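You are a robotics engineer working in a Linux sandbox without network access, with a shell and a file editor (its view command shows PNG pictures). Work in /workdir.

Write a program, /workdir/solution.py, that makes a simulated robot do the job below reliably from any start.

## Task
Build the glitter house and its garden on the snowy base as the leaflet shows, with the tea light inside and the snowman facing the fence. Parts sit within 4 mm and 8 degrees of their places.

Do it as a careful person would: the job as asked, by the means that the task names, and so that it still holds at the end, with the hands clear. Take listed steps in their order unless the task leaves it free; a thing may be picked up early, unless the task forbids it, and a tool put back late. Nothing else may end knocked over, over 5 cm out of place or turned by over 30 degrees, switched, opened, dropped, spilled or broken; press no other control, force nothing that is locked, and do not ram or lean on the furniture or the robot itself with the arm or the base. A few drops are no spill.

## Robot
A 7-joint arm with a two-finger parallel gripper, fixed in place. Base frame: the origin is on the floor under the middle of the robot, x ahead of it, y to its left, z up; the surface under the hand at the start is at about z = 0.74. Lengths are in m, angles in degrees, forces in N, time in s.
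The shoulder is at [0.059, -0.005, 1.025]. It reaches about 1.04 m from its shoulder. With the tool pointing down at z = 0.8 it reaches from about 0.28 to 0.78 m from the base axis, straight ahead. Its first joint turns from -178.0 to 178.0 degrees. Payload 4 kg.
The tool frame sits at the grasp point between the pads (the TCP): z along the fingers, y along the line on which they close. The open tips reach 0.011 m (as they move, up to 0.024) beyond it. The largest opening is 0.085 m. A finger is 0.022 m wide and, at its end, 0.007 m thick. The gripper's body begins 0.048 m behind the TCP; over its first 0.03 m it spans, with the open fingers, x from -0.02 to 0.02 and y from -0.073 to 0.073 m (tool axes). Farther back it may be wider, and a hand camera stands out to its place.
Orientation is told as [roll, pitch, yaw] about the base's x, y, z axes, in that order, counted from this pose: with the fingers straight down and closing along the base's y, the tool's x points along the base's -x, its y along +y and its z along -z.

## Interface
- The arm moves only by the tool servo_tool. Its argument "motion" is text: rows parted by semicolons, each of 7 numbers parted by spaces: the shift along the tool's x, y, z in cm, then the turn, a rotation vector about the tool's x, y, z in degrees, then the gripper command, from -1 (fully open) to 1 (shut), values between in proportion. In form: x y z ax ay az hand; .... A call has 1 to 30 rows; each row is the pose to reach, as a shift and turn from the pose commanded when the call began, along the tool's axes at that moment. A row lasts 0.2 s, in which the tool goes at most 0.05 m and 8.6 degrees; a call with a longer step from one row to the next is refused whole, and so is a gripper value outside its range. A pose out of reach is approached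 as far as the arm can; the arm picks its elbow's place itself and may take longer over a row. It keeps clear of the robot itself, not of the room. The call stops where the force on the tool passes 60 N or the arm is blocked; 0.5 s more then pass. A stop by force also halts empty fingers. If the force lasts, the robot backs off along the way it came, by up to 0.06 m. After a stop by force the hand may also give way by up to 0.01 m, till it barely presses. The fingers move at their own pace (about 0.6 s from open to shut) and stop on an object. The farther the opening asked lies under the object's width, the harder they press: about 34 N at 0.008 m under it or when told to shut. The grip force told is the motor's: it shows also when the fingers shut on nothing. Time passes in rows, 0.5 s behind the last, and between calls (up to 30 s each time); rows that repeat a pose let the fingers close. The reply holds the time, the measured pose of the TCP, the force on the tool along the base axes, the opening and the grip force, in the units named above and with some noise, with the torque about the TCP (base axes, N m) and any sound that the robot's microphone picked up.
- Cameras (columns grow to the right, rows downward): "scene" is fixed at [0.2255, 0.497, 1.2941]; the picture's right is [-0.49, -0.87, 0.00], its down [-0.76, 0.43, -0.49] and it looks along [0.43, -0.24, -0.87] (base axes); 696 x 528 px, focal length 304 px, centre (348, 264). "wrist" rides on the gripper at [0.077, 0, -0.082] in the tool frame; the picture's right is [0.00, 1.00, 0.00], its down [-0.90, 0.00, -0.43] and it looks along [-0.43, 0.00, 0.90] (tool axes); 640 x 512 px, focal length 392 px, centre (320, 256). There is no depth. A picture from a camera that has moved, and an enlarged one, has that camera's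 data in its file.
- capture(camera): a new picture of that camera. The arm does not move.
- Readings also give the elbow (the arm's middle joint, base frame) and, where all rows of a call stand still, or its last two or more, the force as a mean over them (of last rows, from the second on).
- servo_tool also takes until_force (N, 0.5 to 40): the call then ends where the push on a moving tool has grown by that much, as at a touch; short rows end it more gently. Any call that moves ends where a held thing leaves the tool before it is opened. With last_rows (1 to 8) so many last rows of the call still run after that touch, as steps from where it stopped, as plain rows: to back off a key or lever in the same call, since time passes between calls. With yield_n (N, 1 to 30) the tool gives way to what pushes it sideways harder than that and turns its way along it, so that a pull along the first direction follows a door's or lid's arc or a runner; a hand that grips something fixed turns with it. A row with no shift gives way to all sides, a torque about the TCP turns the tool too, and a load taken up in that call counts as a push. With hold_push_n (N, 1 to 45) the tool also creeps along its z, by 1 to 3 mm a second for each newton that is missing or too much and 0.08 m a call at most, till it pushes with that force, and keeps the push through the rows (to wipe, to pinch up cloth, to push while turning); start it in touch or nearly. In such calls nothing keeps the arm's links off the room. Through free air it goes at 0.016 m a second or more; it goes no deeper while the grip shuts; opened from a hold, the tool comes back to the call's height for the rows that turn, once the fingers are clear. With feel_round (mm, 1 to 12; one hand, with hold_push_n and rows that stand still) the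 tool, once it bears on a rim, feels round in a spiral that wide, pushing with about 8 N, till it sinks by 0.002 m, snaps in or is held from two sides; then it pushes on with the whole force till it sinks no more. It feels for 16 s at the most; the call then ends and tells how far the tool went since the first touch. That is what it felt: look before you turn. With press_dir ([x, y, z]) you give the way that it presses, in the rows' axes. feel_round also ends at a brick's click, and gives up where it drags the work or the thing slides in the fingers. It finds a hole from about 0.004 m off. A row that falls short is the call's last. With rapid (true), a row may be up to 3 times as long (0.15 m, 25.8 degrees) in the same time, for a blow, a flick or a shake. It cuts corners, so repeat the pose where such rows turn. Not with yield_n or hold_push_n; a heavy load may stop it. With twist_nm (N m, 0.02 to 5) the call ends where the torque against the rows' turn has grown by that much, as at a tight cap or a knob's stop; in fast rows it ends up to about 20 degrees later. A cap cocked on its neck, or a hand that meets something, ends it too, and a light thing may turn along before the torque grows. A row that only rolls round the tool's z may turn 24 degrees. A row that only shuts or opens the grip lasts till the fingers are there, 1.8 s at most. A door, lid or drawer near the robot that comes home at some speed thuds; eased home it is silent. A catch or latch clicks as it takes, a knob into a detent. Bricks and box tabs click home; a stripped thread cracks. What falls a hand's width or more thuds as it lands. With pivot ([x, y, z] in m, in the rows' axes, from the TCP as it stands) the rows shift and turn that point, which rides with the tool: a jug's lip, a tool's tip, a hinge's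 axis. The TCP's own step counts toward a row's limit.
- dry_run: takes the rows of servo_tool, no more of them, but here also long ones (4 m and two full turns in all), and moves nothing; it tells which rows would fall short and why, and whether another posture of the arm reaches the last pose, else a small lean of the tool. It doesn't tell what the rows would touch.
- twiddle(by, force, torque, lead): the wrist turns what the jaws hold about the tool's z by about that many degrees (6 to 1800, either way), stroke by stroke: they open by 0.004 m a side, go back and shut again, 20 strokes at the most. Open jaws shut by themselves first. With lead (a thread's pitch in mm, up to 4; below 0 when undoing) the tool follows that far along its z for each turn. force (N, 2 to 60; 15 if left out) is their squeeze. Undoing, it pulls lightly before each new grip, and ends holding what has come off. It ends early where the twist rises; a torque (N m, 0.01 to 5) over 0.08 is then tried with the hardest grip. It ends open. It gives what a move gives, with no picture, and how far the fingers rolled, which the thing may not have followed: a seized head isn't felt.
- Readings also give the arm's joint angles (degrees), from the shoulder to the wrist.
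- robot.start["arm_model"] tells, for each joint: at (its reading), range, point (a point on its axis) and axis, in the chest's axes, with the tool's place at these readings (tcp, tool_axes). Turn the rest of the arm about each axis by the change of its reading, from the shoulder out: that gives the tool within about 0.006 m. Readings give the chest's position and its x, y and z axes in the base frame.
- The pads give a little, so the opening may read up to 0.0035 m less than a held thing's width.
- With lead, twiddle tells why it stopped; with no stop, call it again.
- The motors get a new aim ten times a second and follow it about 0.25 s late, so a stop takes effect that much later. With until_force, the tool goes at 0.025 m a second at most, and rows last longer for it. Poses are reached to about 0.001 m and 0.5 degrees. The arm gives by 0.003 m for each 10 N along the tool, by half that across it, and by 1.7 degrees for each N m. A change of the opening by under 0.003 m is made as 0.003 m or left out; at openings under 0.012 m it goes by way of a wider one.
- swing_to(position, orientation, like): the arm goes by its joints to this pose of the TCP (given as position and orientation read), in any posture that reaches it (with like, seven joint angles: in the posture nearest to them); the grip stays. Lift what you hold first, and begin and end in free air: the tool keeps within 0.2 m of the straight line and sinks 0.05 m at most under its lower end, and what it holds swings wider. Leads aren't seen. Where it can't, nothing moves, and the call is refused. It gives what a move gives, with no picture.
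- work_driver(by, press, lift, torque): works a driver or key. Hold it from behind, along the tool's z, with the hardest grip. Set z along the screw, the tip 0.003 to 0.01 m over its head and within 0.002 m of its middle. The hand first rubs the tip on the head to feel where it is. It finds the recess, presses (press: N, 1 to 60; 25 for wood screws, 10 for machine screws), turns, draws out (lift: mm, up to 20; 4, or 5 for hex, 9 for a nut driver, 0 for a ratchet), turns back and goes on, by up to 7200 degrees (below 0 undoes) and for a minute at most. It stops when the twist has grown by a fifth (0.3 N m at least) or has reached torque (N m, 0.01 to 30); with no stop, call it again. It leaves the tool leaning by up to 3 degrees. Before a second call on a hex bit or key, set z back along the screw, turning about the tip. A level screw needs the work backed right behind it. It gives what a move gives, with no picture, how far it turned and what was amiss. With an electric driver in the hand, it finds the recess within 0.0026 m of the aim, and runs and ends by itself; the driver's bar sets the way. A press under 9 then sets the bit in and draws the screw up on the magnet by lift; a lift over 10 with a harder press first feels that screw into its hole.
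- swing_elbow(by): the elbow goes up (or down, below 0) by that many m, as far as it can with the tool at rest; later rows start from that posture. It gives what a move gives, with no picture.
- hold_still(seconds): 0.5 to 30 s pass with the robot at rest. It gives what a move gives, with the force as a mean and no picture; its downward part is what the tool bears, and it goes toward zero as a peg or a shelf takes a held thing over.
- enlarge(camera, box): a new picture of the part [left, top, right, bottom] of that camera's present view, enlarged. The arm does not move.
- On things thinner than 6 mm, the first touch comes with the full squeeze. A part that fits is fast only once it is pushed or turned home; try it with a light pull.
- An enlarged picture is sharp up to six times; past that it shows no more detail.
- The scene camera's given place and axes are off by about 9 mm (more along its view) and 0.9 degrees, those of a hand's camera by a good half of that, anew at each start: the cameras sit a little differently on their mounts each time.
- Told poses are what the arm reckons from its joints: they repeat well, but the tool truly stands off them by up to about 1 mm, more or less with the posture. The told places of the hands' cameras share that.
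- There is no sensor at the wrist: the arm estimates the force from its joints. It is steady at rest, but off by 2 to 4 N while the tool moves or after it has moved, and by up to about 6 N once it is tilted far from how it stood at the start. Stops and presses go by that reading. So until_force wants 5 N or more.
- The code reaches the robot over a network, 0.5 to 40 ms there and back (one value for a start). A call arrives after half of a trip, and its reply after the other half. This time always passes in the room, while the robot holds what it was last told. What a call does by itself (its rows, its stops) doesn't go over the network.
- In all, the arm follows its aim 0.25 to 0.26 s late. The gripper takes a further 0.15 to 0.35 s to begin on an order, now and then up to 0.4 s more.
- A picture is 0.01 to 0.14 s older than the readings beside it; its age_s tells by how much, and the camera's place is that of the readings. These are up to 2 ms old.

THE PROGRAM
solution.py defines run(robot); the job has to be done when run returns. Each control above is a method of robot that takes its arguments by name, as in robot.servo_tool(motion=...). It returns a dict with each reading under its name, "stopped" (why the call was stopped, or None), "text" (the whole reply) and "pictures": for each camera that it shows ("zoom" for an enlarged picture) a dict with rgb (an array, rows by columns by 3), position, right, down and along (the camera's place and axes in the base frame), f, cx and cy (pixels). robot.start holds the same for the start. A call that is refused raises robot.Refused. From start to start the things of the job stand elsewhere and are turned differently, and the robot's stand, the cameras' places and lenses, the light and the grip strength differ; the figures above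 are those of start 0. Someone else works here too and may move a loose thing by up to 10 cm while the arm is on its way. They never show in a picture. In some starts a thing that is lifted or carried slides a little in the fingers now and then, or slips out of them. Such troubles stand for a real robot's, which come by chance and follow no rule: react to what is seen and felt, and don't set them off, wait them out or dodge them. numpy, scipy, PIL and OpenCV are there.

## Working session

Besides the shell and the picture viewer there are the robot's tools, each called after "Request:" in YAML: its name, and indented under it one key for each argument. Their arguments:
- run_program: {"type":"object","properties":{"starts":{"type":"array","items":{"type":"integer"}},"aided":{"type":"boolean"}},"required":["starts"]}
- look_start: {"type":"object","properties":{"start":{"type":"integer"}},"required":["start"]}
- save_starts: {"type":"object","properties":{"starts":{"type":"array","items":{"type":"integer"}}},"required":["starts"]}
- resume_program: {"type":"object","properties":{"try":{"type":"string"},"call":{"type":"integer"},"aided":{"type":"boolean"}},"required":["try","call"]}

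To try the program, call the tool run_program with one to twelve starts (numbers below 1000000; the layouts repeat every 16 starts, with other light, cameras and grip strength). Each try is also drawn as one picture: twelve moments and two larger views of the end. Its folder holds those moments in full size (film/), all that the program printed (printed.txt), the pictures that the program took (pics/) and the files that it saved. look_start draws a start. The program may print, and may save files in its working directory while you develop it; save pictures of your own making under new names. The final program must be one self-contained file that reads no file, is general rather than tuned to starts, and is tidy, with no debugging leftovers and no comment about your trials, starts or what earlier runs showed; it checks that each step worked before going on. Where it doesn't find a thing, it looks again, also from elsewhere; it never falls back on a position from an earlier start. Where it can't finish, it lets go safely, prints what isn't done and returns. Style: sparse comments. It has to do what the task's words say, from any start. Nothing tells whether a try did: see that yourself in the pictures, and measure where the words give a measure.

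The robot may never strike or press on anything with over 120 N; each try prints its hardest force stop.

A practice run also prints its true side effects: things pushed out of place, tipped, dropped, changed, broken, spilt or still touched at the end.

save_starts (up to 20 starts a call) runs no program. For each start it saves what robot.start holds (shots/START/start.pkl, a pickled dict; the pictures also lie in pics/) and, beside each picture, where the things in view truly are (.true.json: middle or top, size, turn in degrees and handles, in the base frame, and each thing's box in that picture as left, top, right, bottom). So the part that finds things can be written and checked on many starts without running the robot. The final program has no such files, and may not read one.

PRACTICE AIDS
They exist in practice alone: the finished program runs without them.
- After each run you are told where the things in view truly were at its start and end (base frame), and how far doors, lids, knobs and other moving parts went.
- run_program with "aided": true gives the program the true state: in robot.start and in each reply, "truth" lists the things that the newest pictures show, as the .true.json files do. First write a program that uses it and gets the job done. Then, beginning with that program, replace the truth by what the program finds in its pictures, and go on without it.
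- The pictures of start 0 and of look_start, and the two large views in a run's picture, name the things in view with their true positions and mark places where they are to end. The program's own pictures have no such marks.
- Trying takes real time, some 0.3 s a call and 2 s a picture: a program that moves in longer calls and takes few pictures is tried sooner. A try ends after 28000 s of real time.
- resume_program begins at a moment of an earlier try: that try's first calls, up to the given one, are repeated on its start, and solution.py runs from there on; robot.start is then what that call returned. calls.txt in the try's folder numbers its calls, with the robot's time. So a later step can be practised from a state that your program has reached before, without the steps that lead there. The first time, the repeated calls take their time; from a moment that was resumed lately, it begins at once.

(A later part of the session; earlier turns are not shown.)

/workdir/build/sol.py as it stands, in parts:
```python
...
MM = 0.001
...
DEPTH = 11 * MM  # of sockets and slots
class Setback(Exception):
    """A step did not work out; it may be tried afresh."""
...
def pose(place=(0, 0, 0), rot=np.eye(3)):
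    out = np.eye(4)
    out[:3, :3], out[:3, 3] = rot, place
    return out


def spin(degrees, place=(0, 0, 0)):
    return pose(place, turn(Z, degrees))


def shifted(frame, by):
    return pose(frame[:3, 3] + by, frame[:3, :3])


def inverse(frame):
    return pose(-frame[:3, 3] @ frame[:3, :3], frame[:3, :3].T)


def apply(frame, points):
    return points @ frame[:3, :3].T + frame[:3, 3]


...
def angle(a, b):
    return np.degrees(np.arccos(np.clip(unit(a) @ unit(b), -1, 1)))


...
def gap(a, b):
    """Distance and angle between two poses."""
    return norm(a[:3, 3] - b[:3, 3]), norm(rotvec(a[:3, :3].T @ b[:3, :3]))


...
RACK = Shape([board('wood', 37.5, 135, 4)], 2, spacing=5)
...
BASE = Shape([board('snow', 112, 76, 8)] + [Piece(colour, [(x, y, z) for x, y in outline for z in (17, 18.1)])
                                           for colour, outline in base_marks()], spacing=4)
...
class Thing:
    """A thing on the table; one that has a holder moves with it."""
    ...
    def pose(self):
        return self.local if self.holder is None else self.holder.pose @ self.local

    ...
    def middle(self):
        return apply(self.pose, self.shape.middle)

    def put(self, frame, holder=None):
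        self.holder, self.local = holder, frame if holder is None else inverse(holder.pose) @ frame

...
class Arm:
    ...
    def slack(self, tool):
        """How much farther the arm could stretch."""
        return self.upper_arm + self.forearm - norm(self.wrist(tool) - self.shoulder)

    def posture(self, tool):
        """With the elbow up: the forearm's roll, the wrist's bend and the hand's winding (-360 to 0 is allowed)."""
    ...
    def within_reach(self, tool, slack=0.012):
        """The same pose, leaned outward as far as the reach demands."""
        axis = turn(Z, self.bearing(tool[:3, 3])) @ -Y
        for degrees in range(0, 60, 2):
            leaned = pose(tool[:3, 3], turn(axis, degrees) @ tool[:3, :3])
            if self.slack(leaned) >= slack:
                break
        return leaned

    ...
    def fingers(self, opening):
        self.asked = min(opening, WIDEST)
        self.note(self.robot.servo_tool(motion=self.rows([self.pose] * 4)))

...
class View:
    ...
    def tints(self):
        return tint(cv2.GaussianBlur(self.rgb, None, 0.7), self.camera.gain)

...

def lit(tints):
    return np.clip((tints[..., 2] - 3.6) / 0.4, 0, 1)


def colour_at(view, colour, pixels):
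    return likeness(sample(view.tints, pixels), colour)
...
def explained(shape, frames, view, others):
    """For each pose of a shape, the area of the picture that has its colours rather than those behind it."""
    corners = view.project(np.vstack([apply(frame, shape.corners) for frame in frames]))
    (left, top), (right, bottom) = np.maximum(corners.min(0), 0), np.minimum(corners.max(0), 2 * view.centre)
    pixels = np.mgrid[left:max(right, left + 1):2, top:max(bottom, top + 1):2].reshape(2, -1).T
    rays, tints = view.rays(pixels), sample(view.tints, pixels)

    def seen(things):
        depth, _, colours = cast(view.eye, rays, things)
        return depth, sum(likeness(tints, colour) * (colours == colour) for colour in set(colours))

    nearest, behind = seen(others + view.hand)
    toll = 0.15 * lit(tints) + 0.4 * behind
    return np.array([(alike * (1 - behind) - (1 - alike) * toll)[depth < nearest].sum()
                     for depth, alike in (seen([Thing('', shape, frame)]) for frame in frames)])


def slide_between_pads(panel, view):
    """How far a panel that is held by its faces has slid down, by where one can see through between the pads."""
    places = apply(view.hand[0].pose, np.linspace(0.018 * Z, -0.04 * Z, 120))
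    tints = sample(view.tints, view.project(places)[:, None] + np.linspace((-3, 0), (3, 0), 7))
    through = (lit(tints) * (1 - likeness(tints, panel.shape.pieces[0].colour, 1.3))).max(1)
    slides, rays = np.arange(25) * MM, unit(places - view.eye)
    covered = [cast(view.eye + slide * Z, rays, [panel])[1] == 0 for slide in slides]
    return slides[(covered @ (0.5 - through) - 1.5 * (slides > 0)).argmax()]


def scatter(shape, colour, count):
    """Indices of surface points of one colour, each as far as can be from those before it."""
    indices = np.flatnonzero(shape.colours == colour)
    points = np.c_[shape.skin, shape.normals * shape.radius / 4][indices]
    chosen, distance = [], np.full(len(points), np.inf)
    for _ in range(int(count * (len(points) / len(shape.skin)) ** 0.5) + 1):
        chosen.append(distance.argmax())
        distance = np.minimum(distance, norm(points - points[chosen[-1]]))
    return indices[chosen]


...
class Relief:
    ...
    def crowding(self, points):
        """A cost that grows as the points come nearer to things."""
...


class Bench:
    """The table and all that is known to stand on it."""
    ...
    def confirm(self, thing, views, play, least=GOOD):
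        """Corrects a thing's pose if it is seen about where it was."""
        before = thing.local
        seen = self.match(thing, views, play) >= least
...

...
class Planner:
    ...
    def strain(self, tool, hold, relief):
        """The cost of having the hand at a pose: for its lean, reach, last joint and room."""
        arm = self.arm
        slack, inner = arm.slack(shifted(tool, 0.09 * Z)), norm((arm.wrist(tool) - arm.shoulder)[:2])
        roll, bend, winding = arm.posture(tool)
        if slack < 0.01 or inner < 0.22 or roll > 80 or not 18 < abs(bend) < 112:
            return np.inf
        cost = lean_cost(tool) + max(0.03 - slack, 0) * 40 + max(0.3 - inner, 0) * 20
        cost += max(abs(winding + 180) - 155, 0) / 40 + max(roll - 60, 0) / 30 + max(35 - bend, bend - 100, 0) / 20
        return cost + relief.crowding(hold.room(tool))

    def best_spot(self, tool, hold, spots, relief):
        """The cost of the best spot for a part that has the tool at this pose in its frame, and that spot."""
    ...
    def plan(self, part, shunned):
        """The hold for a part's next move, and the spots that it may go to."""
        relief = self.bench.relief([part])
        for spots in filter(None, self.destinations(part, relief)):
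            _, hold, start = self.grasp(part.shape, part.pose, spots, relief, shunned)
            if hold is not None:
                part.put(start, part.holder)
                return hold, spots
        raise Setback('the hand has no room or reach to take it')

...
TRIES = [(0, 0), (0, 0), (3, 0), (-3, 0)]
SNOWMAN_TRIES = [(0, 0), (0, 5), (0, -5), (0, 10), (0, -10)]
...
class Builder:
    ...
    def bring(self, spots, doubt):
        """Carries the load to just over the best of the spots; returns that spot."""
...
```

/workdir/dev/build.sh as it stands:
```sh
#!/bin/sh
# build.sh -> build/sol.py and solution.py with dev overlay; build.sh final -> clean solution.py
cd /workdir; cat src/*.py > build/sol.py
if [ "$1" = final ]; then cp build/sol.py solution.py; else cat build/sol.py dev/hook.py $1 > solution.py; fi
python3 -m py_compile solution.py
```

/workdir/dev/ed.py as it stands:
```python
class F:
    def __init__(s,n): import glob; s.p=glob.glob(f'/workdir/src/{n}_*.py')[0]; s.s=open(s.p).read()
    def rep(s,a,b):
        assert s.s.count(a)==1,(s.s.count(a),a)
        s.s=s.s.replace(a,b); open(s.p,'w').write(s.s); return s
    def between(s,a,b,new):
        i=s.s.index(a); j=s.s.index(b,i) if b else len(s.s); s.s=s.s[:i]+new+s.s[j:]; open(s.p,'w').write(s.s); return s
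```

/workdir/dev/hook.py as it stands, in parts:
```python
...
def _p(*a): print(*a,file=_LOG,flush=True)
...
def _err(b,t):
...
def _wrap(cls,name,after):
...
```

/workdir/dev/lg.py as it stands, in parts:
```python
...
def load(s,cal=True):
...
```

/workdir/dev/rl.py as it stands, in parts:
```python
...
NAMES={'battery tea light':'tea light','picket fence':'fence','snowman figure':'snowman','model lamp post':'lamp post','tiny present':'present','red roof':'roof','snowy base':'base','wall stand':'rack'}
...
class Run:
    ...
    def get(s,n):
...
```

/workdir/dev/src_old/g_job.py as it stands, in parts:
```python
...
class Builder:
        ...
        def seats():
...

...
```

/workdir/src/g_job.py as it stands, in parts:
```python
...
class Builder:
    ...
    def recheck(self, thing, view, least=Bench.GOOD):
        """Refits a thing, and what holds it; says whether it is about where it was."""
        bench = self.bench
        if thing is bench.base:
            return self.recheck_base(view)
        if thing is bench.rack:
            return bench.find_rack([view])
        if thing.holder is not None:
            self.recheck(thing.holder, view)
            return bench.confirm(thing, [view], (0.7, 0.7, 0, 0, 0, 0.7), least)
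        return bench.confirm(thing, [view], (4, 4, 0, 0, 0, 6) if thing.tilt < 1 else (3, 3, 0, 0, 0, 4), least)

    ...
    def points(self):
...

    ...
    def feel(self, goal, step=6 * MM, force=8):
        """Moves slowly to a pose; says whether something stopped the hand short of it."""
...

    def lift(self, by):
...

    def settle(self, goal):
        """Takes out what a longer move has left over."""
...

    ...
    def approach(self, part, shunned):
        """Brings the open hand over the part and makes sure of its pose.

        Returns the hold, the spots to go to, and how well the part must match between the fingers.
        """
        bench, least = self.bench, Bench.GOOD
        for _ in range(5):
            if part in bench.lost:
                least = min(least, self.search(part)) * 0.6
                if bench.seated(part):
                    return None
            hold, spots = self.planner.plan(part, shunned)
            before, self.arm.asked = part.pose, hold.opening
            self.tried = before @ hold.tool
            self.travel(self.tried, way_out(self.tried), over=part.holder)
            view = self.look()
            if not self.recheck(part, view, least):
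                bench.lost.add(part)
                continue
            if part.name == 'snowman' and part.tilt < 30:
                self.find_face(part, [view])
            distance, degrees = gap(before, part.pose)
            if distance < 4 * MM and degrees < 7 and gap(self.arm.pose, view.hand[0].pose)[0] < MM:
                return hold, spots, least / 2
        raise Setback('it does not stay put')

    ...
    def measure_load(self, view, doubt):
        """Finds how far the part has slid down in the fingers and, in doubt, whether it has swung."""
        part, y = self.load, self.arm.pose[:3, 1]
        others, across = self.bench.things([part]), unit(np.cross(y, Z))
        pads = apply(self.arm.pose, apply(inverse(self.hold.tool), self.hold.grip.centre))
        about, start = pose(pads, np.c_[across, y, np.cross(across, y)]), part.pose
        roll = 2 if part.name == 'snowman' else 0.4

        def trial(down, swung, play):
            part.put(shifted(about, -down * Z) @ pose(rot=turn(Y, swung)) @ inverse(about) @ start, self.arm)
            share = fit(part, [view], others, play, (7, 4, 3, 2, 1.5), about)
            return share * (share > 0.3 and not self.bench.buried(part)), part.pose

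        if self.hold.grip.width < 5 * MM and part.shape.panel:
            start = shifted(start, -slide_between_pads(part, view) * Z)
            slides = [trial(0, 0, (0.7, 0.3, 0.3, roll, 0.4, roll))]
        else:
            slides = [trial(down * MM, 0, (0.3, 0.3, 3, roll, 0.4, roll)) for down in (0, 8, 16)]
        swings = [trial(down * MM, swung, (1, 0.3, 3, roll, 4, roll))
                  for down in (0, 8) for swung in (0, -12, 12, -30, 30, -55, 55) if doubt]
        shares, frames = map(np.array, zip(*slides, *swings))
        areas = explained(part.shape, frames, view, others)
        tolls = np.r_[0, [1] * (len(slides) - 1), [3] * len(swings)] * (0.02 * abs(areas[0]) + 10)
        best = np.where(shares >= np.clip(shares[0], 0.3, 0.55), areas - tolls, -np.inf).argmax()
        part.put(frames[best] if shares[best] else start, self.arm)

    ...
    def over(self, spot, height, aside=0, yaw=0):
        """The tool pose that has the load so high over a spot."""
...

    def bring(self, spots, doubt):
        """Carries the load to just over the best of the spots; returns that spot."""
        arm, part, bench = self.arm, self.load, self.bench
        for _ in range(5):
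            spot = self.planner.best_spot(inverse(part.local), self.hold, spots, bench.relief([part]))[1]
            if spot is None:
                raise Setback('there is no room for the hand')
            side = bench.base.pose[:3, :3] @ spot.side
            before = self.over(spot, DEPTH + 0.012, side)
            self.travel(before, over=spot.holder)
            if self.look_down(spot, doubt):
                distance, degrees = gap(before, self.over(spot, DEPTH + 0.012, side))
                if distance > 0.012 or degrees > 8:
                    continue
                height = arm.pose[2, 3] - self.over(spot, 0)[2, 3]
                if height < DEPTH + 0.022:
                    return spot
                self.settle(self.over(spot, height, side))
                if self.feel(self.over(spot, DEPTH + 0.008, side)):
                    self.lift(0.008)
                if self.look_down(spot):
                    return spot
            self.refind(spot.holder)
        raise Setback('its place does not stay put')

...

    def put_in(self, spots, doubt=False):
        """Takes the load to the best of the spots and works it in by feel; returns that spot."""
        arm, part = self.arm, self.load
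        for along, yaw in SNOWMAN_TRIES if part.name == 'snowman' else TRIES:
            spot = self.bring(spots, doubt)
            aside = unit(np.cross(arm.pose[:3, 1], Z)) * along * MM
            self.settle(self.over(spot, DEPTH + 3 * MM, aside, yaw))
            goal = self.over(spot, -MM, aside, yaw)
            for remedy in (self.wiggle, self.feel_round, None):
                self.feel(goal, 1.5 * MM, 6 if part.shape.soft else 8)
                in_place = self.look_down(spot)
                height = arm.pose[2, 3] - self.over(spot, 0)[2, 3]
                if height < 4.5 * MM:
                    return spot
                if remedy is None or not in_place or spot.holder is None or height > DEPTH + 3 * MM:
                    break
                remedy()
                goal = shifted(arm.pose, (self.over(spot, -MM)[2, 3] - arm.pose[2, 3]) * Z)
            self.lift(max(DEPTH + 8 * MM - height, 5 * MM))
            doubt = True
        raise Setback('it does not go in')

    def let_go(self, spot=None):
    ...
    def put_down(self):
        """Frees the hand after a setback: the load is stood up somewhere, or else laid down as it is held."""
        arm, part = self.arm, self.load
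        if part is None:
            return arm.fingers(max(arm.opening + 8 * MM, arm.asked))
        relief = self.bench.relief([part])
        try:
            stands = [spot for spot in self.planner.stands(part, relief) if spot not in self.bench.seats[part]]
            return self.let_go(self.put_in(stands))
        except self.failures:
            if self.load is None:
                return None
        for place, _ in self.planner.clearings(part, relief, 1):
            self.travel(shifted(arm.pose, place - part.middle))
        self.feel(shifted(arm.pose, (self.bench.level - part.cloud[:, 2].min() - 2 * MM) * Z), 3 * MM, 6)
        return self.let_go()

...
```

View /workdir/pics/a.png

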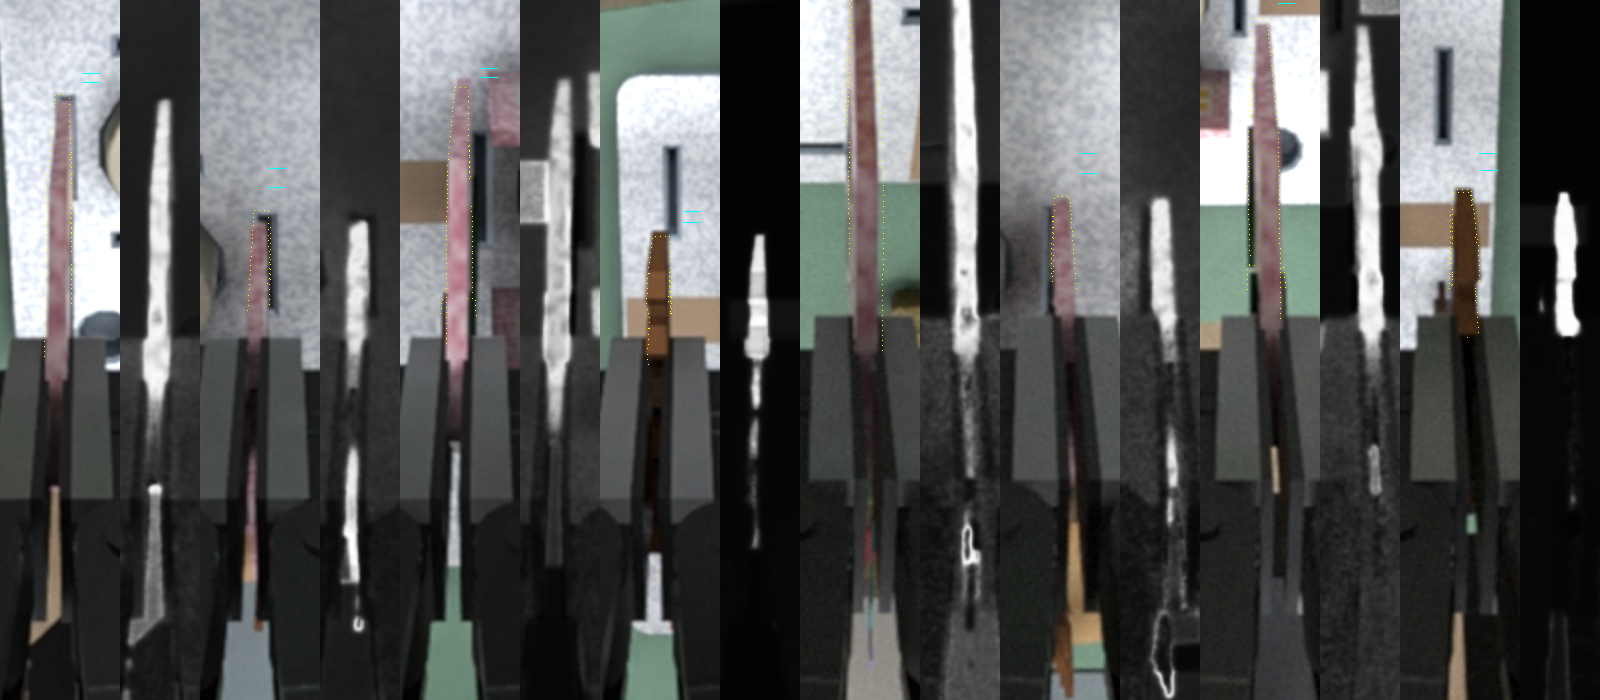

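```bash
cd /workdir/dev && cp -r ../src src_c && python3 - <<'E'
from ed import F
d=F('d')
d.between('def slide_between_pads','def scatter','')
d.rep('''def lit(tints):
    return np.clip((tints[..., 2] - 3.6) / 0.4, 0, 1)


''','')
d.rep("toll = 0.15 * lit(tints) + 0.4 * behind","toll = 0.15 * np.clip((tints[:, 2] - 3.6) / 0.4, 0, 1) + 0.4 * behind")
b=F('b')
b.rep('''"""The same pose, leaned outward as far as the reach demands."""''','''"""The same pose, leaned outward as far as the reach and the wrist's bend demand."""''')
b.rep("if self.slack(leaned) >= slack:","if self.slack(leaned) >= slack and self.posture(leaned)[1] < 110:")
f=F('f')
f.rep("not 18 < abs(bend) < 112","not 18 < abs(bend) < 107")
f.rep('''"""The hold for a part's next move, and the spots that it may go to."""''','''"""The hold for a part's next move, and the spots that it may go to, the best first."""''')
f.rep('''                return hold, spots
''','''                best = self.best_spot(hold.tool, hold, spots, relief)[1]
                return hold, sorted(spots, key=lambda spot: spot is not best)
''')
g=F('g')
g.rep('''        if self.hold.grip.width < 5 * MM and part.shape.panel:
            start = shifted(start, -slide_between_pads(part, view) * Z)
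            slides = [trial(0, 0, (0.7, 0.3, 0.3, roll, 0.4, roll))]
        else:
            slides = [trial(down * MM, 0, (0.3, 0.3, 3, roll, 0.4, roll)) for down in (0, 8, 16)]
''','''        slides = [trial(down * MM, 0, (0.3, 0.3, 3, roll, 0.4, roll)) for down in (0, 8, 16)]
''')
g.rep('''            if spot is None:
                raise Setback('there is no room for the hand')
''','''            if spot is None and gap(inverse(part.local), self.hold.tool)[1] > 8:
                raise Setback('it has swung in the fingers')
            spot = spot or spots[0]
''')
g.rep('''            return bench.confirm(thing, [view], (0.7, 0.7, 0, 0, 0, 0.7), least)''','''            return bench.confirm(thing, [view], (0.7, 0.7, 0, 0, 0, 0.7), 0.7 * least)''')
g.rep('''    def put_in(self, spots, doubt=False):''','''    def sound(self, spot):
        """Touches a panel down beside its slot, to feel how far it has slid: seen edge-on, that hardly shows."""
        relief = self.bench.relief([self.load])
        height = self.arm.pose[2, 3] - self.over(spot, 0)[2, 3]
        aside = min((spot.pose[:3, 1] * side * 7 * MM for side in (-1, 1)),
                    key=lambda by: relief.crowding(apply(self.over(spot, DEPTH + 2 * MM, by), self.points())))
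        self.settle(self.over(spot, height, aside))
        if self.feel(self.over(spot, 0, aside), 1.5 * MM, 6):
            self.load.put(shifted(self.load.pose, (spot.pose[2, 3] + DEPTH - self.load.pose[2, 3]) * Z), self.arm)
        self.lift(0.012)

    def put_in(self, spots, doubt=False):''')
g.rep('''                if remedy is None or not in_place or spot.holder is None or height > DEPTH + 3 * MM:
                    break''','''                if remedy is None or spot.holder is None or height > DEPTH + (3 if in_place else -1) * MM:
                    break''')
g.rep('''            self.lift(max(DEPTH + 8 * MM - height, 5 * MM))
            doubt = True
''','''            self.lift(DEPTH + 5 * MM)
            if part.shape.panel and spot.holder is not None and in_place and not doubt:
                self.sound(spot)
            else:
                doubt = True
''')
g.rep('''        try:
            stands = [spot for spot in self.planner.stands(part, relief) if spot not in self.bench.seats[part]]
            return self.let_go(self.put_in(stands))
        except self.failures:
            if self.load is None:
                return None
''','''        stands = [spot for spot in self.planner.stands(part, relief) if spot not in self.bench.seats[part]]
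        stand = self.planner.best_spot(inverse(part.local), self.hold, stands, relief)[1]
        if stand is not None:
            with suppress(*self.failures):
                self.let_go(self.put_in([stand]))
        if self.load is None:
            return None
''')
E
grep -n "TRIES" ../src/g_job.py
```

```text
6:TRIES = [(0, 0), (0, 0), (3, 0), (-3, 0)]
7:SNOWMAN_TRIES = [(0, 0), (0, 5), (0, -5), (0, 10), (0, -10)]
392:        for along, yaw in SNOWMAN_TRIES if part.name == 'snowman' else TRIES:
```

```bash
cd /workdir/dev && python3 - <<'E'
from ed import F
g=F('g')
g.rep('''            if part.shape.panel and spot.holder is not None and in_place and not doubt:
                self.sound(spot)
            else:
                doubt = True
''','''            if part.shape.panel and spot.holder is not None and in_place:
                self.sound(spot)
''')
g.rep('''        for along, yaw in SNOWMAN_TRIES if part.name == 'snowman' else TRIES:
            spot = self.bring(spots, doubt)
''','''        for count, (along, yaw) in enumerate(SNOWMAN_TRIES if part.name == 'snowman' else TRIES):
            spot = self.bring(spots, doubt or count > 1)
''')
E
cat >> hook.py <<'E'
_wrap(Builder,'sound',lambda s,o,t,*a:_p(f'   sounded #{s.robot.n}',_err(s,s.load)))
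E
cd .. && dev/build.sh && cd dev && python3 ml.py '019_start20[01]' 0 0,14 | cut -c1-400 | awk '/up 0.0|^\{/' ; python3 - <<'E'
import pickle,json,glob
s=pickle.load(open('/workdir/shots/3/start.pkl','rb')); print(s.keys())
f=sorted(glob.glob('/workdir/shots/3/pics/*.true.json')); print(f); print([ (u['name']) for u in json.load(open(f[0]))] if isinstance(json.load(open(f[0])),list) else list(json.load(open(f[0]))))
E
ls /workdir/shots | tr '\n' ' '
```

```text
start200 96 low wall up 0.0 [ -0.2  -1.1 -14.8] sw 1 h 106
{'tea light 0': '0/4', 'tea light 14': '0/4', 'window gable 0': '0/23', 'window gable 14': '21/23', 'low wall 0': '1/13', 'low wall 14': '10/13', 'door gable 0': '0/6', 'door gable 14': '6/6', 'roof 0': '0/6', 'roof 14': '0/6', 'blue tree 0': '0/6', 'blue tree 14': '0/6', 'gold tree 0': '0/6', 'gold tree 14': '0/6', 'green tree 0': '0/6', 'green tree 14': '0/6', 'present 0': '0/8', 'present 14': '
dict_keys(['stopped', 'text', 'time', 'position', 'orientation', 'contact_force', 'torque', 'opening', 'finger_force', 'joint angles', 'elbow', 'chest position', 'chest axes', 'pictures', 'arm_model'])
['/workdir/shots/3/pics/000_scene.true.json', '/workdir/shots/3/pics/000_wrist.true.json']
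['time_s', 'things']
0 1 10 101 102 103 104 105 106 107 108 109 11 110 111 112 113 114 115 116 117 118 119 12 13 14 15 2 3 30 4 5 6 7 8 9 
```

```bash
cd /workdir/dev && python3 - <<'E'
from ed import F
g=F('g')
g.rep('''        slides = [trial(down * MM, 0, (0.3, 0.3, 3, roll, 0.4, roll)) for down in (0, 8, 16)]
        swings = [trial(down * MM, swung, (1, 0.3, 3, roll, 4, roll))
                  for down in (0, 8) for swung in (0, -12, 12, -30, 30, -55, 55) if doubt]
''','''        if part.shape.panel and self.hold.grip.width < 5 * MM:  # edge-on, neither shows
            slides, doubt = [trial(0, 0, (0.3, 0.3, 0.3, roll, 0.4, roll))], False
        else:
            slides = [trial(down * MM, 0, (0.3, 0.3, 3, roll, 0.4, roll)) for down in (0, 8, 16)]
        swings = [trial(down * MM, swung, (1, 0.3, 3, roll, 4, roll))
                  for down in (0, 8) for swung in (0, -12, 12, -30, 30, -55, 55) if doubt]
''')
g.rep('''"""Touches a panel down beside its slot, to feel how far it has slid: seen edge-on, that hardly shows."""''','''"""Touches a panel down beside its slot, to feel how far it has slid in the fingers."""''')
E
cd .. && dev/build.sh && cd dev && cat > p2.py <<'E'
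# offline: do plans exist for all parts in all 16 layouts (true places)?
from rl import *
import types,glob
for L in range(16):
    st=pickle.load(open(f'/workdir/shots/{L}/start.pkl','rb')); arm=Arm(types.SimpleNamespace(start=st))
    T={}
    for s in [L]+[k for k in range(101,120) if k%16==L]:
        for f in glob.glob(f'/workdir/shots/{s}/pics/*.true.json'):
            for u in json.load(open(f))['things']: T[u['name'],tuple(np.round(u['centre'],2))]=u
    T=list(T.values()); N=lambda u:NAMES.get(u['name'],u['name'])
    def fr(u,sh): return spin(u['yaw'],np.array(u['centre'])-sh.middle[2]*Z)
    b=Bench(fr([u for u in T if N(u)=='base'][0],BASE)); r=[u for u in T if N(u)=='rack']
    if r: b.rack=Thing('rack',RACK,fr(r[0],RACK))
    b.top=np.array([[0,0,-1.]]); used=[]
    for p in b.parts:
        c=[u for u in T if N(u)==p.name and not any(u is x for x in used)]
        if c: used.append(c[0]); p.put(fr(c[0],p.shape)); b.lost.discard(p)
    P=Planner(arm,b); o=''
    for p in b.parts:
        if p in b.lost: o+=' ?'
        else:
            try:
                h,sp=P.plan(p,[]); t0,t1=p.pose@h.tool,sp[0].pose@h.tool
                o+=' %s%d/%d,%d/%d'%('' if sp[0] in b.seats[p] else 'STAND',angle(t0[:3,2],-Z),arm.posture(t0)[1],angle(t1[:3,2],-Z),arm.posture(t1)[1])
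            except Setback: o+=' X'
        p.put(b.seats[p][0].pose,b.base); b.lost.discard(p)
    print(L,o,flush=True)
E
python3 p2.py
```

```text
0  0/35,0/65 20/74,20/82 0/55,0/64 10/58,10/45 0/76,0/67 10/56,10/55 0/45,0/71 0/64,0/65 0/39,0/74 0/39,0/53 0/74,0/58 0/35,0/62 0/42,0/51 0/49,0/52
1  0/56,0/40 0/65,0/48 0/46,0/47 10/63,10/43 0/60,0/49 0/59,0/53 0/51,0/52 0/68,0/31 0/62,0/36 0/42,0/27 0/32,0/33 0/43,0/53 0/33,0/47 0/38,0/36
2  0/29,0/49 20/73,20/53 0/56,0/55 10/73,10/75 0/74,0/61 10/68,10/43 0/38,0/51 0/39,0/54 0/65,0/49 0/34,0/61 0/33,0/56 0/47,0/62 0/41,0/65 0/47,0/64
3  0/29,0/60 0/77,0/72 0/49,0/59 10/61,10/41 0/68,0/63 0/66,0/71 0/42,0/65 0/46,0/62 0/47,0/69 30/48,30/52 0/37,0/55 0/54,0/57 0/36,0/47 0/43,0/49
4  0/39,0/52 0/71,0/63 0/48,0/53 10/45,10/35 0/65,0/56 10/68,10/46 0/29,0/59 10/54,10/52 0/53,0/58 0/40,0/42 0/48,0/46 0/37,0/53 0/38,0/42 0/43,0/42
5  0/49,0/65 30/75,30/82 0/60,0/64 10/62,10/45 10/76,10/66 10/59,10/75 10/62,10/78 0/41,0/64 0/46,0/72 0/46,0/52 0/40,0/57 0/62,0/63 0/47,0/51 0/53,0/51
6  0/39,0/64 20/53,20/31 0/67,0/63 10/72,10/46 40/78,40/92 10/60,10/55 0/40,0/69 0/70,0/69 0/40,0/76 0/55,0/56 0/52,0/59 0/43,0/60 0/52,0/50 0/59,0/53
7  0/28,0/57 10/72,10/72 0/56,0/56 10/53,10/40 0/77,0/60 20/53,20/31 0/69,0/61 0/39,0/60 0/70,0/66 0/41,0/49 0/45,0/52 0/48,0/54 0/47,0/44 0/52,0/47
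8  0/49,0/29 0/64,0/40 0/43,0/29 10/41,10/35 0/59,0/39 0/58,0/44 0/49,0/27 10/38,10/61 0/32,0/44 10/50,10/39 0/41,0/36 0/38,0/29 0/34,0/22 0/39,0/34
9  0/43,0/46 30/76,30/104 0/58,0/44 10/61,10/49 10/74,10/68 10/60,10/52 0/61,0/41 0/43,0/63 0/45,0/61 0/32,0/58 0/56,0/53 0/59,0/42 0/45,0/37 0/52,0/50
10  0/59,0/57 30/65,30/63 0/66,0/58 10/62,10/39 20/65,20/55 10/67,10/50 0/35,0/66 0/71,0/54 0/49,0/61 0/37,0/43 0/32,0/49 0/32,0/59 0/55,0/48 0/61,0/45
11  0/36,0/68 20/49,20/34 0/63,0/65 10/65,10/49 20/73,20/81 10/64,10/58 0/42,0/72 0/52,0/73 10/59,10/68 0/44,0/60 0/41,0/63 0/45,0/62 0/49,0/52 0/56,0/56
12  0/63,0/36 0/78,0/41 0/55,0/41 10/74,10/60 0/70,0/48 0/63,0/49 0/34,0/36 0/72,0/45 0/46,0/40 0/46,0/49 0/35,0/44 0/49,0/46 0/41,0/46 0/47,0/49
13  0/40,0/53 10/69,10/62 0/51,0/53 10/51,10/36 0/70,0/56 0/61,0/63 0/54,0/60 0/35,0/52 0/42,0/58 0/44,0/41 0/76,0/46 20/51,20/50 0/39,0/43 0/45,0/42
14  0/31,0/46 0/72,0/57 0/47,0/47 10/49,10/31 0/65,0/51 0/64,0/58 0/60,0/52 0/40,0/47 0/62,0/53 0/58,0/37 0/46,0/41 0/33,0/47 0/35,0/37 0/41,0/37
15  10/38,10/61 20/51,20/41 0/65,0/76 10/71,10/56 10/64,10/51 10/44,10/66 20/55,20/76 10/57,10/61 20/56,20/67 0/45,0/66 0/41,0/71 0/54,0/72 0/50,0/60 0/58,0/63
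```

Request:
run_program:
  starts: [208,209,210,211,212,213]
  aided: true

```text
start 208: the program ran to its end; ended at 588 s after 359 calls; force stops 0; side effects: none; picture: runs/020_start208/film.png
truly, at the start (base frame, m): snowy base middle [0.491, 0.458, 0.749], turned -41.0 degrees; picket fence middle [0.192, 0.49, 0.765], turned -43.0 degrees; picket fence middle [0.223, 0.524, 0.765], turned -43.0 degrees; low wall middle [0.255, 0.557, 0.774], turned -43.0 degrees; low wall middle [0.286, 0.591, 0.774], turned -43.0 degrees; door gable middle [0.318, 0.624, 0.792], turned -43.0 degrees; window gable middle [0.349, 0.658, 0.792], turned -43.0 degrees; battery tea light middle [0.281, 0.404, 0.76], turned -148.0 degrees; green tree middle [0.489, 0.164, 0.785], turned -125.0 degrees; gold tree middle [0.663, 0.22, 0.777], turned -135.0 degrees; blue tree middle [0.357, 0.43, 0.77], turned 43.0 degrees; snowman figure middle [0.645, 0.376, 0.77], turned 165.0 degrees; model lamp post middle [0.39, 0.242, 0.775], turned -78.0 degrees; tiny present middle [0.449, 0.295, 0.754], turned 55.0 degrees; red roof middle [0.693, 0.308, 0.774], turned -54.0 degrees; wall stand middle [0.271, 0.574, 0.749], turned -43.0 degrees
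truly, at the end (base frame, m): snowy base middle [0.491, 0.458, 0.749], turned -41.0 degrees; picket fence middle [0.469, 0.4, 0.765], turned -41.0 degrees; picket fence middle [0.399, 0.462, 0.765], turned -42.0 degrees; door gable middle [0.472, 0.473, 0.792], turned -41.0 degrees; green tree middle [0.565, 0.457, 0.791], turned 72.0 degrees; gold tree middle [0.563, 0.406, 0.783], turned -177.0 degrees; blue tree middle [0.453, 0.553, 0.776], turned 1.0 degrees; snowman figure middle [0.509, 0.418, 0.776], turned -41.0 degrees; model lamp post middle [0.415, 0.504, 0.781], turned -120.0 degrees; tiny present middle [0.523, 0.363, 0.76], turned 49.0 degrees; red roof middle [0.492, 0.495, 0.83], turned -41.0 degrees; glitter house leaflet middle [0.632, 0.59, 0.873], turned -45.0 degrees; wall stand middle [0.271, 0.575, 0.749], turned -43.0 degrees
The house and its garden are built.

start 209: the program ran to its end; ended at 657 s after 394 calls; force stops 0; side effects: none; picture: runs/020_start209/film.png
truly, at the start (base frame, m): snowy base middle [0.406, 0.317, 0.749], turned -136.0 degrees; picket fence middle [0.174, 0.416, 0.765], turned -57.0 degrees; picket fence middle [0.212, 0.441, 0.765], turned -57.0 degrees; low wall middle [0.251, 0.466, 0.774], turned -57.0 degrees; low wall middle [0.289, 0.491, 0.774], turned -57.0 degrees; door gable middle [0.328, 0.516, 0.792], turned -57.0 degrees; window gable middle [0.367, 0.541, 0.792], turned -57.0 degrees; battery tea light middle [0.668, 0.085, 0.76], turned 32.0 degrees; green tree middle [0.524, 0.428, 0.785], turned 0.0 degrees; gold tree middle [0.695, 0.201, 0.777], turned 126.0 degrees; blue tree middle [0.601, 0.16, 0.77], turned 142.0 degrees; snowman figure middle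 [0.454, 0.172, 0.77], turned 3.0 degrees; model lamp post middle [0.511, 0.166, 0.775], turned 71.0 degrees; tiny present middle [0.568, 0.097, 0.754], turned -59.0 degrees; red roof middle [0.6, 0.267, 0.774], turned 45.0 degrees; white snowman panel middle [0.674, -0.075, 0.793], turned -45.0 degrees
truly, at the end (base frame, m): snowy base middle [0.406, 0.317, 0.749], turned -136.0 degrees; picket fence middle [0.35, 0.344, 0.765], turned -136.0 degrees; picket fence middle [0.419, 0.409, 0.765], turned 44.0 degrees; door gable middle [0.423, 0.336, 0.792], turned -136.0 degrees; green tree middle [0.399, 0.244, 0.791], turned 28.0 degrees; gold tree middle [0.348, 0.251, 0.783], turned -174.0 degrees; blue tree middle [0.504, 0.348, 0.776], turned 170.0 degrees; snowman figure middle [0.365, 0.302, 0.776], turned -137.0 degrees; model lamp post middle [0.459, 0.39, 0.781], turned 130.0 degrees; tiny present middle [0.309, 0.294, 0.76], turned 44.0 degrees; red roof middle [0.444, 0.313, 0.83], turned -137.0 degrees; wall stand middle [0.27, 0.478, 0.749], turned -57.0 degrees; glitter house leaflet middle [0.631, 0.525, 0.873], turned -45.0 degrees
green tree: it slipped out of the fingers
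The house and its garden are built.

start 210: the program ran to its end; ended at 738 s after 438 calls; force stops 0; side effects: none; picture: runs/020_start210/film.png
truly, at the start (base frame, m): snowy base middle [0.472, 0.418, 0.749], turned 140.0 degrees; picket fence middle [0.218, 0.471, 0.765], turned -45.0 degrees; picket fence middle [0.251, 0.504, 0.765], turned -45.0 degrees; low wall middle [0.283, 0.537, 0.774], turned -45.0 degrees; low wall middle [0.315, 0.569, 0.774], turned -45.0 degrees; door gable middle [0.348, 0.602, 0.792], turned -45.0 degrees; window gable middle [0.38, 0.635, 0.792], turned -45.0 degrees; battery tea light middle [0.34, 0.297, 0.76], turned -68.0 degrees; green tree middle [0.613, 0.334, 0.785], turned -9.0 degrees; gold tree middle [0.427, 0.285, 0.777], turned 113.0 degrees; blue tree middle [0.503, 0.14, 0.77], turned -19.0 degrees; snowman figure middle [0.438, 0.228, 0.77], turned 130.0 degrees; model lamp post middle [0.538, 0.2, 0.775], turned 115.0 degrees; tiny present middle [0.26, 0.407, 0.754], turned -23.0 degrees; red roof middle [0.753, 0.297, 0.774], turned -63.0 degrees; wall stand middle [0.299, 0.553, 0.749], turned -45.0 degrees
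truly, at the end (base frame, m): snowy base middle [0.474, 0.419, 0.749], turned 140.0 degrees; picket fence middle [0.494, 0.477, 0.765], turned 140.0 degrees; picket fence middle [0.566, 0.417, 0.765], turned -41.0 degrees; low wall middle [0.452, 0.401, 0.774], turned -130.0 degrees; window gable middle [0.456, 0.358, 0.792], turned 140.0 degrees; green tree middle [0.4, 0.418, 0.791], turned -64.0 degrees; gold tree middle [0.401, 0.469, 0.783], turned -172.0 degrees; blue tree middle [0.515, 0.324, 0.776], turned -3.0 degrees; snowman figure middle [0.455, 0.458, 0.776], turned 141.0 degrees; model lamp post middle [0.551, 0.374, 0.781], turned 136.0 degrees; tiny present middle [0.44, 0.512, 0.76], turned 50.0 degrees; red roof middle [0.485, 0.373, 0.837], turned -40.0 degrees; glitter house leaflet middle [0.617, 0.61, 0.873], turned -44.0 degrees; wall stand middle [0.299, 0.553, 0.749], turned -45.0 degrees
gold tree: it slipped out of the fingers
The house and its garden are built.

start 211: the program ran to its end; ended at 663 s after 411 calls; force stops 0; side effects: none; picture: runs/020_start211/film.png
truly, at the start (base frame, m): snowy base middle [0.518, 0.397, 0.749], turned -43.0 degrees; picket fence middle [0.277, 0.4, 0.765], turned -39.0 degrees; picket fence middle [0.306, 0.436, 0.765], turned -39.0 degrees; low wall middle [0.335, 0.471, 0.774], turned -39.0 degrees; low wall middle [0.364, 0.507, 0.774], turned -39.0 degrees; door gable middle [0.394, 0.543, 0.792], turned -39.0 degrees; window gable middle [0.423, 0.578, 0.792], turned -39.0 degrees; battery tea light middle [0.351, 0.289, 0.76], turned -79.0 degrees; green tree middle [0.574, 0.088, 0.785], turned 111.0 degrees; gold tree middle [0.579, 0.005, 0.777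], turned 110.0 degrees; blue tree middle [0.518, 0.188, 0.77], turned 165.0 degrees; snowman figure middle [0.515, 0.105, 0.77], turned 144.0 degrees; model lamp post middle [0.623, 0.052, 0.775], turned -88.0 degrees; tiny present middle [0.857, 0.269, 0.754], turned -133.0 degrees; red roof middle [0.66, 0.242, 0.774], turned -150.0 degrees; wall stand middle [0.35, 0.489, 0.749], turned -39.0 degrees
truly, at the end (base frame, m): snowy base middle [0.518, 0.397, 0.749], turned -43.0 degrees; picket fence middle [0.495, 0.339, 0.765], turned -43.0 degrees; picket fence middle [0.426, 0.403, 0.765], turned -43.0 degrees; door gable middle [0.499, 0.412, 0.792], turned -43.0 degrees; green tree middle [0.592, 0.393, 0.791], turned 143.0 degrees; gold tree middle [0.588, 0.342, 0.783], turned 67.0 degrees; blue tree middle [0.483, 0.494, 0.776], turned 121.0 degrees; snowman figure middle [0.536, 0.356, 0.776], turned -43.0 degrees; model lamp post middle [0.443, 0.446, 0.781], turned -131.0 degrees; tiny present middle [0.547, 0.301, 0.76], turned 137.0 degrees; red roof middle [0.52, 0.435, 0.83], turned -43.0 degrees; glitter house leaflet middle [0.68, 0.538, 0.873], turned -42.0 degrees; wall stand middle [0.35, 0.49, 0.749], turned -39.0 degrees
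The house and its garden are built.

start 212: the program ran to its end; ended at 586 s after 373 calls; force stops 0; side effects: none; picture: runs/020_start212/film.png
truly, at the start (base frame, m): snowy base middle [0.436, 0.406, 0.749], turned -47.0 degrees; picket fence middle [0.161, 0.462, 0.765], turned -58.0 degrees; picket fence middle [0.2, 0.487, 0.765], turned -58.0 degrees; low wall middle [0.239, 0.511, 0.774], turned -58.0 degrees; low wall middle [0.278, 0.536, 0.774], turned -58.0 degrees; door gable middle [0.317, 0.56, 0.792], turned -58.0 degrees; window gable middle [0.356, 0.585, 0.792], turned -58.0 degrees; battery tea light middle [0.5, 0.225, 0.76], turned -117.0 degrees; green tree middle [0.552, 0.292, 0.785], turned 155.0 degrees; gold tree middle [0.646, 0.383, 0.777], turned 43.0 degrees; blue tree middle [0.313, 0.29, 0.77], turned 110.0 degrees; snowman figure middle [0.594, 0.152, 0.77], turned 65.0 degrees; model lamp post middle [0.257, 0.378, 0.775], turned 73.0 degrees; tiny present middle [0.547, 0.094, 0.754], turned -47.0 degrees; red roof middle [0.754, 0.294, 0.774], turned 114.0 degrees; white snowman panel middle [0.674, -0.005, 0.793], turned -45.0 degrees
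truly, at the end (base frame, m): snowy base middle [0.436, 0.405, 0.749], turned -47.0 degrees; picket fence middle [0.409, 0.349, 0.765], turned -47.0 degrees; picket fence middle [0.344, 0.418, 0.765], turned -47.0 degrees; low wall middle [0.419, 0.465, 0.774], turned -137.0 degrees; door gable middle [0.417, 0.422, 0.792], turned -47.0 degrees; green tree middle [0.509, 0.397, 0.791], turned 169.0 degrees; gold tree middle [0.502, 0.347, 0.783], turned 12.0 degrees; blue tree middle [0.406, 0.504, 0.776], turned 63.0 degrees; snowman figure middle [0.45, 0.364, 0.776], turned -48.0 degrees; model lamp post middle [0.364, 0.458, 0.781], turned 25.0 degrees; tiny present middle [0.459, 0.308, 0.76], turned -47.0 degrees; red roof middle [0.44, 0.443, 0.83], turned 133.0 degrees; wall stand middle [0.257, 0.523, 0.749], turned -58.0 degrees; glitter house leaflet middle [0.636, 0.59, 0.873], turned -45.0 degrees
The house and its garden are built.

start 213: the program ran to its end; ended at 600 s after 370 calls; force stops 0; side effects: none; picture: runs/020_start213/film.png
truly, at the start (base frame, m): snowy base middle [0.479, 0.466, 0.749], turned -44.0 degrees; picket fence middle [0.237, 0.511, 0.765], turned -49.0 degrees; picket fence middle [0.271, 0.542, 0.765], turned -49.0 degrees; low wall middle [0.306, 0.572, 0.774], turned -49.0 degrees; low wall middle [0.341, 0.602, 0.774], turned -49.0 degrees; door gable middle [0.375, 0.633, 0.792], turned -49.0 degrees; window gable middle [0.41, 0.663, 0.792], turned -49.0 degrees; battery tea light middle [0.541, 0.305, 0.76], turned 130.0 degrees; green tree middle [0.516, 0.24, 0.785], turned 63.0 degrees; gold tree middle [0.429, 0.31, 0.777], turned 31.0 degrees; blue tree middle [0.751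, 0.28, 0.77], turned 170.0 degrees; snowman figure middle [0.336, 0.411, 0.77], turned 123.0 degrees; model lamp post middle [0.621, 0.274, 0.775], turned 98.0 degrees; tiny present middle [0.596, 0.088, 0.754], turned 55.0 degrees; red roof middle [0.681, 0.359, 0.774], turned 34.0 degrees; white snowman panel middle [0.71, 0.031, 0.793], turned -45.0 degrees
truly, at the end (base frame, m): snowy base middle [0.479, 0.466, 0.749], turned -44.0 degrees; picket fence middle [0.455, 0.409, 0.765], turned -44.0 degrees; picket fence middle [0.387, 0.475, 0.765], turned 136.0 degrees; low wall middle [0.459, 0.525, 0.774], turned -134.0 degrees; door gable middle [0.46, 0.481, 0.793], turned -43.0 degrees; green tree middle [0.553, 0.462, 0.791], turned 80.0 degrees; gold tree middle [0.548, 0.411, 0.783], turned -13.0 degrees; blue tree middle [0.445, 0.564, 0.776], turned 111.0 degrees; snowman figure middle [0.496, 0.426, 0.776], turned -46.0 degrees; model lamp post middle [0.405, 0.516, 0.781], turned 54.0 degrees; tiny present middle [0.507, 0.371, 0.76], turned 136.0 degrees; red roof middle [0.481, 0.503, 0.83], turned 136.0 degrees; glitter house leaflet middle [0.667, 0.625, 0.873], turned -45.0 degrees; wall stand middle [0.323, 0.588, 0.749], turned -49.0 degrees
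The house and its garden are built.
```

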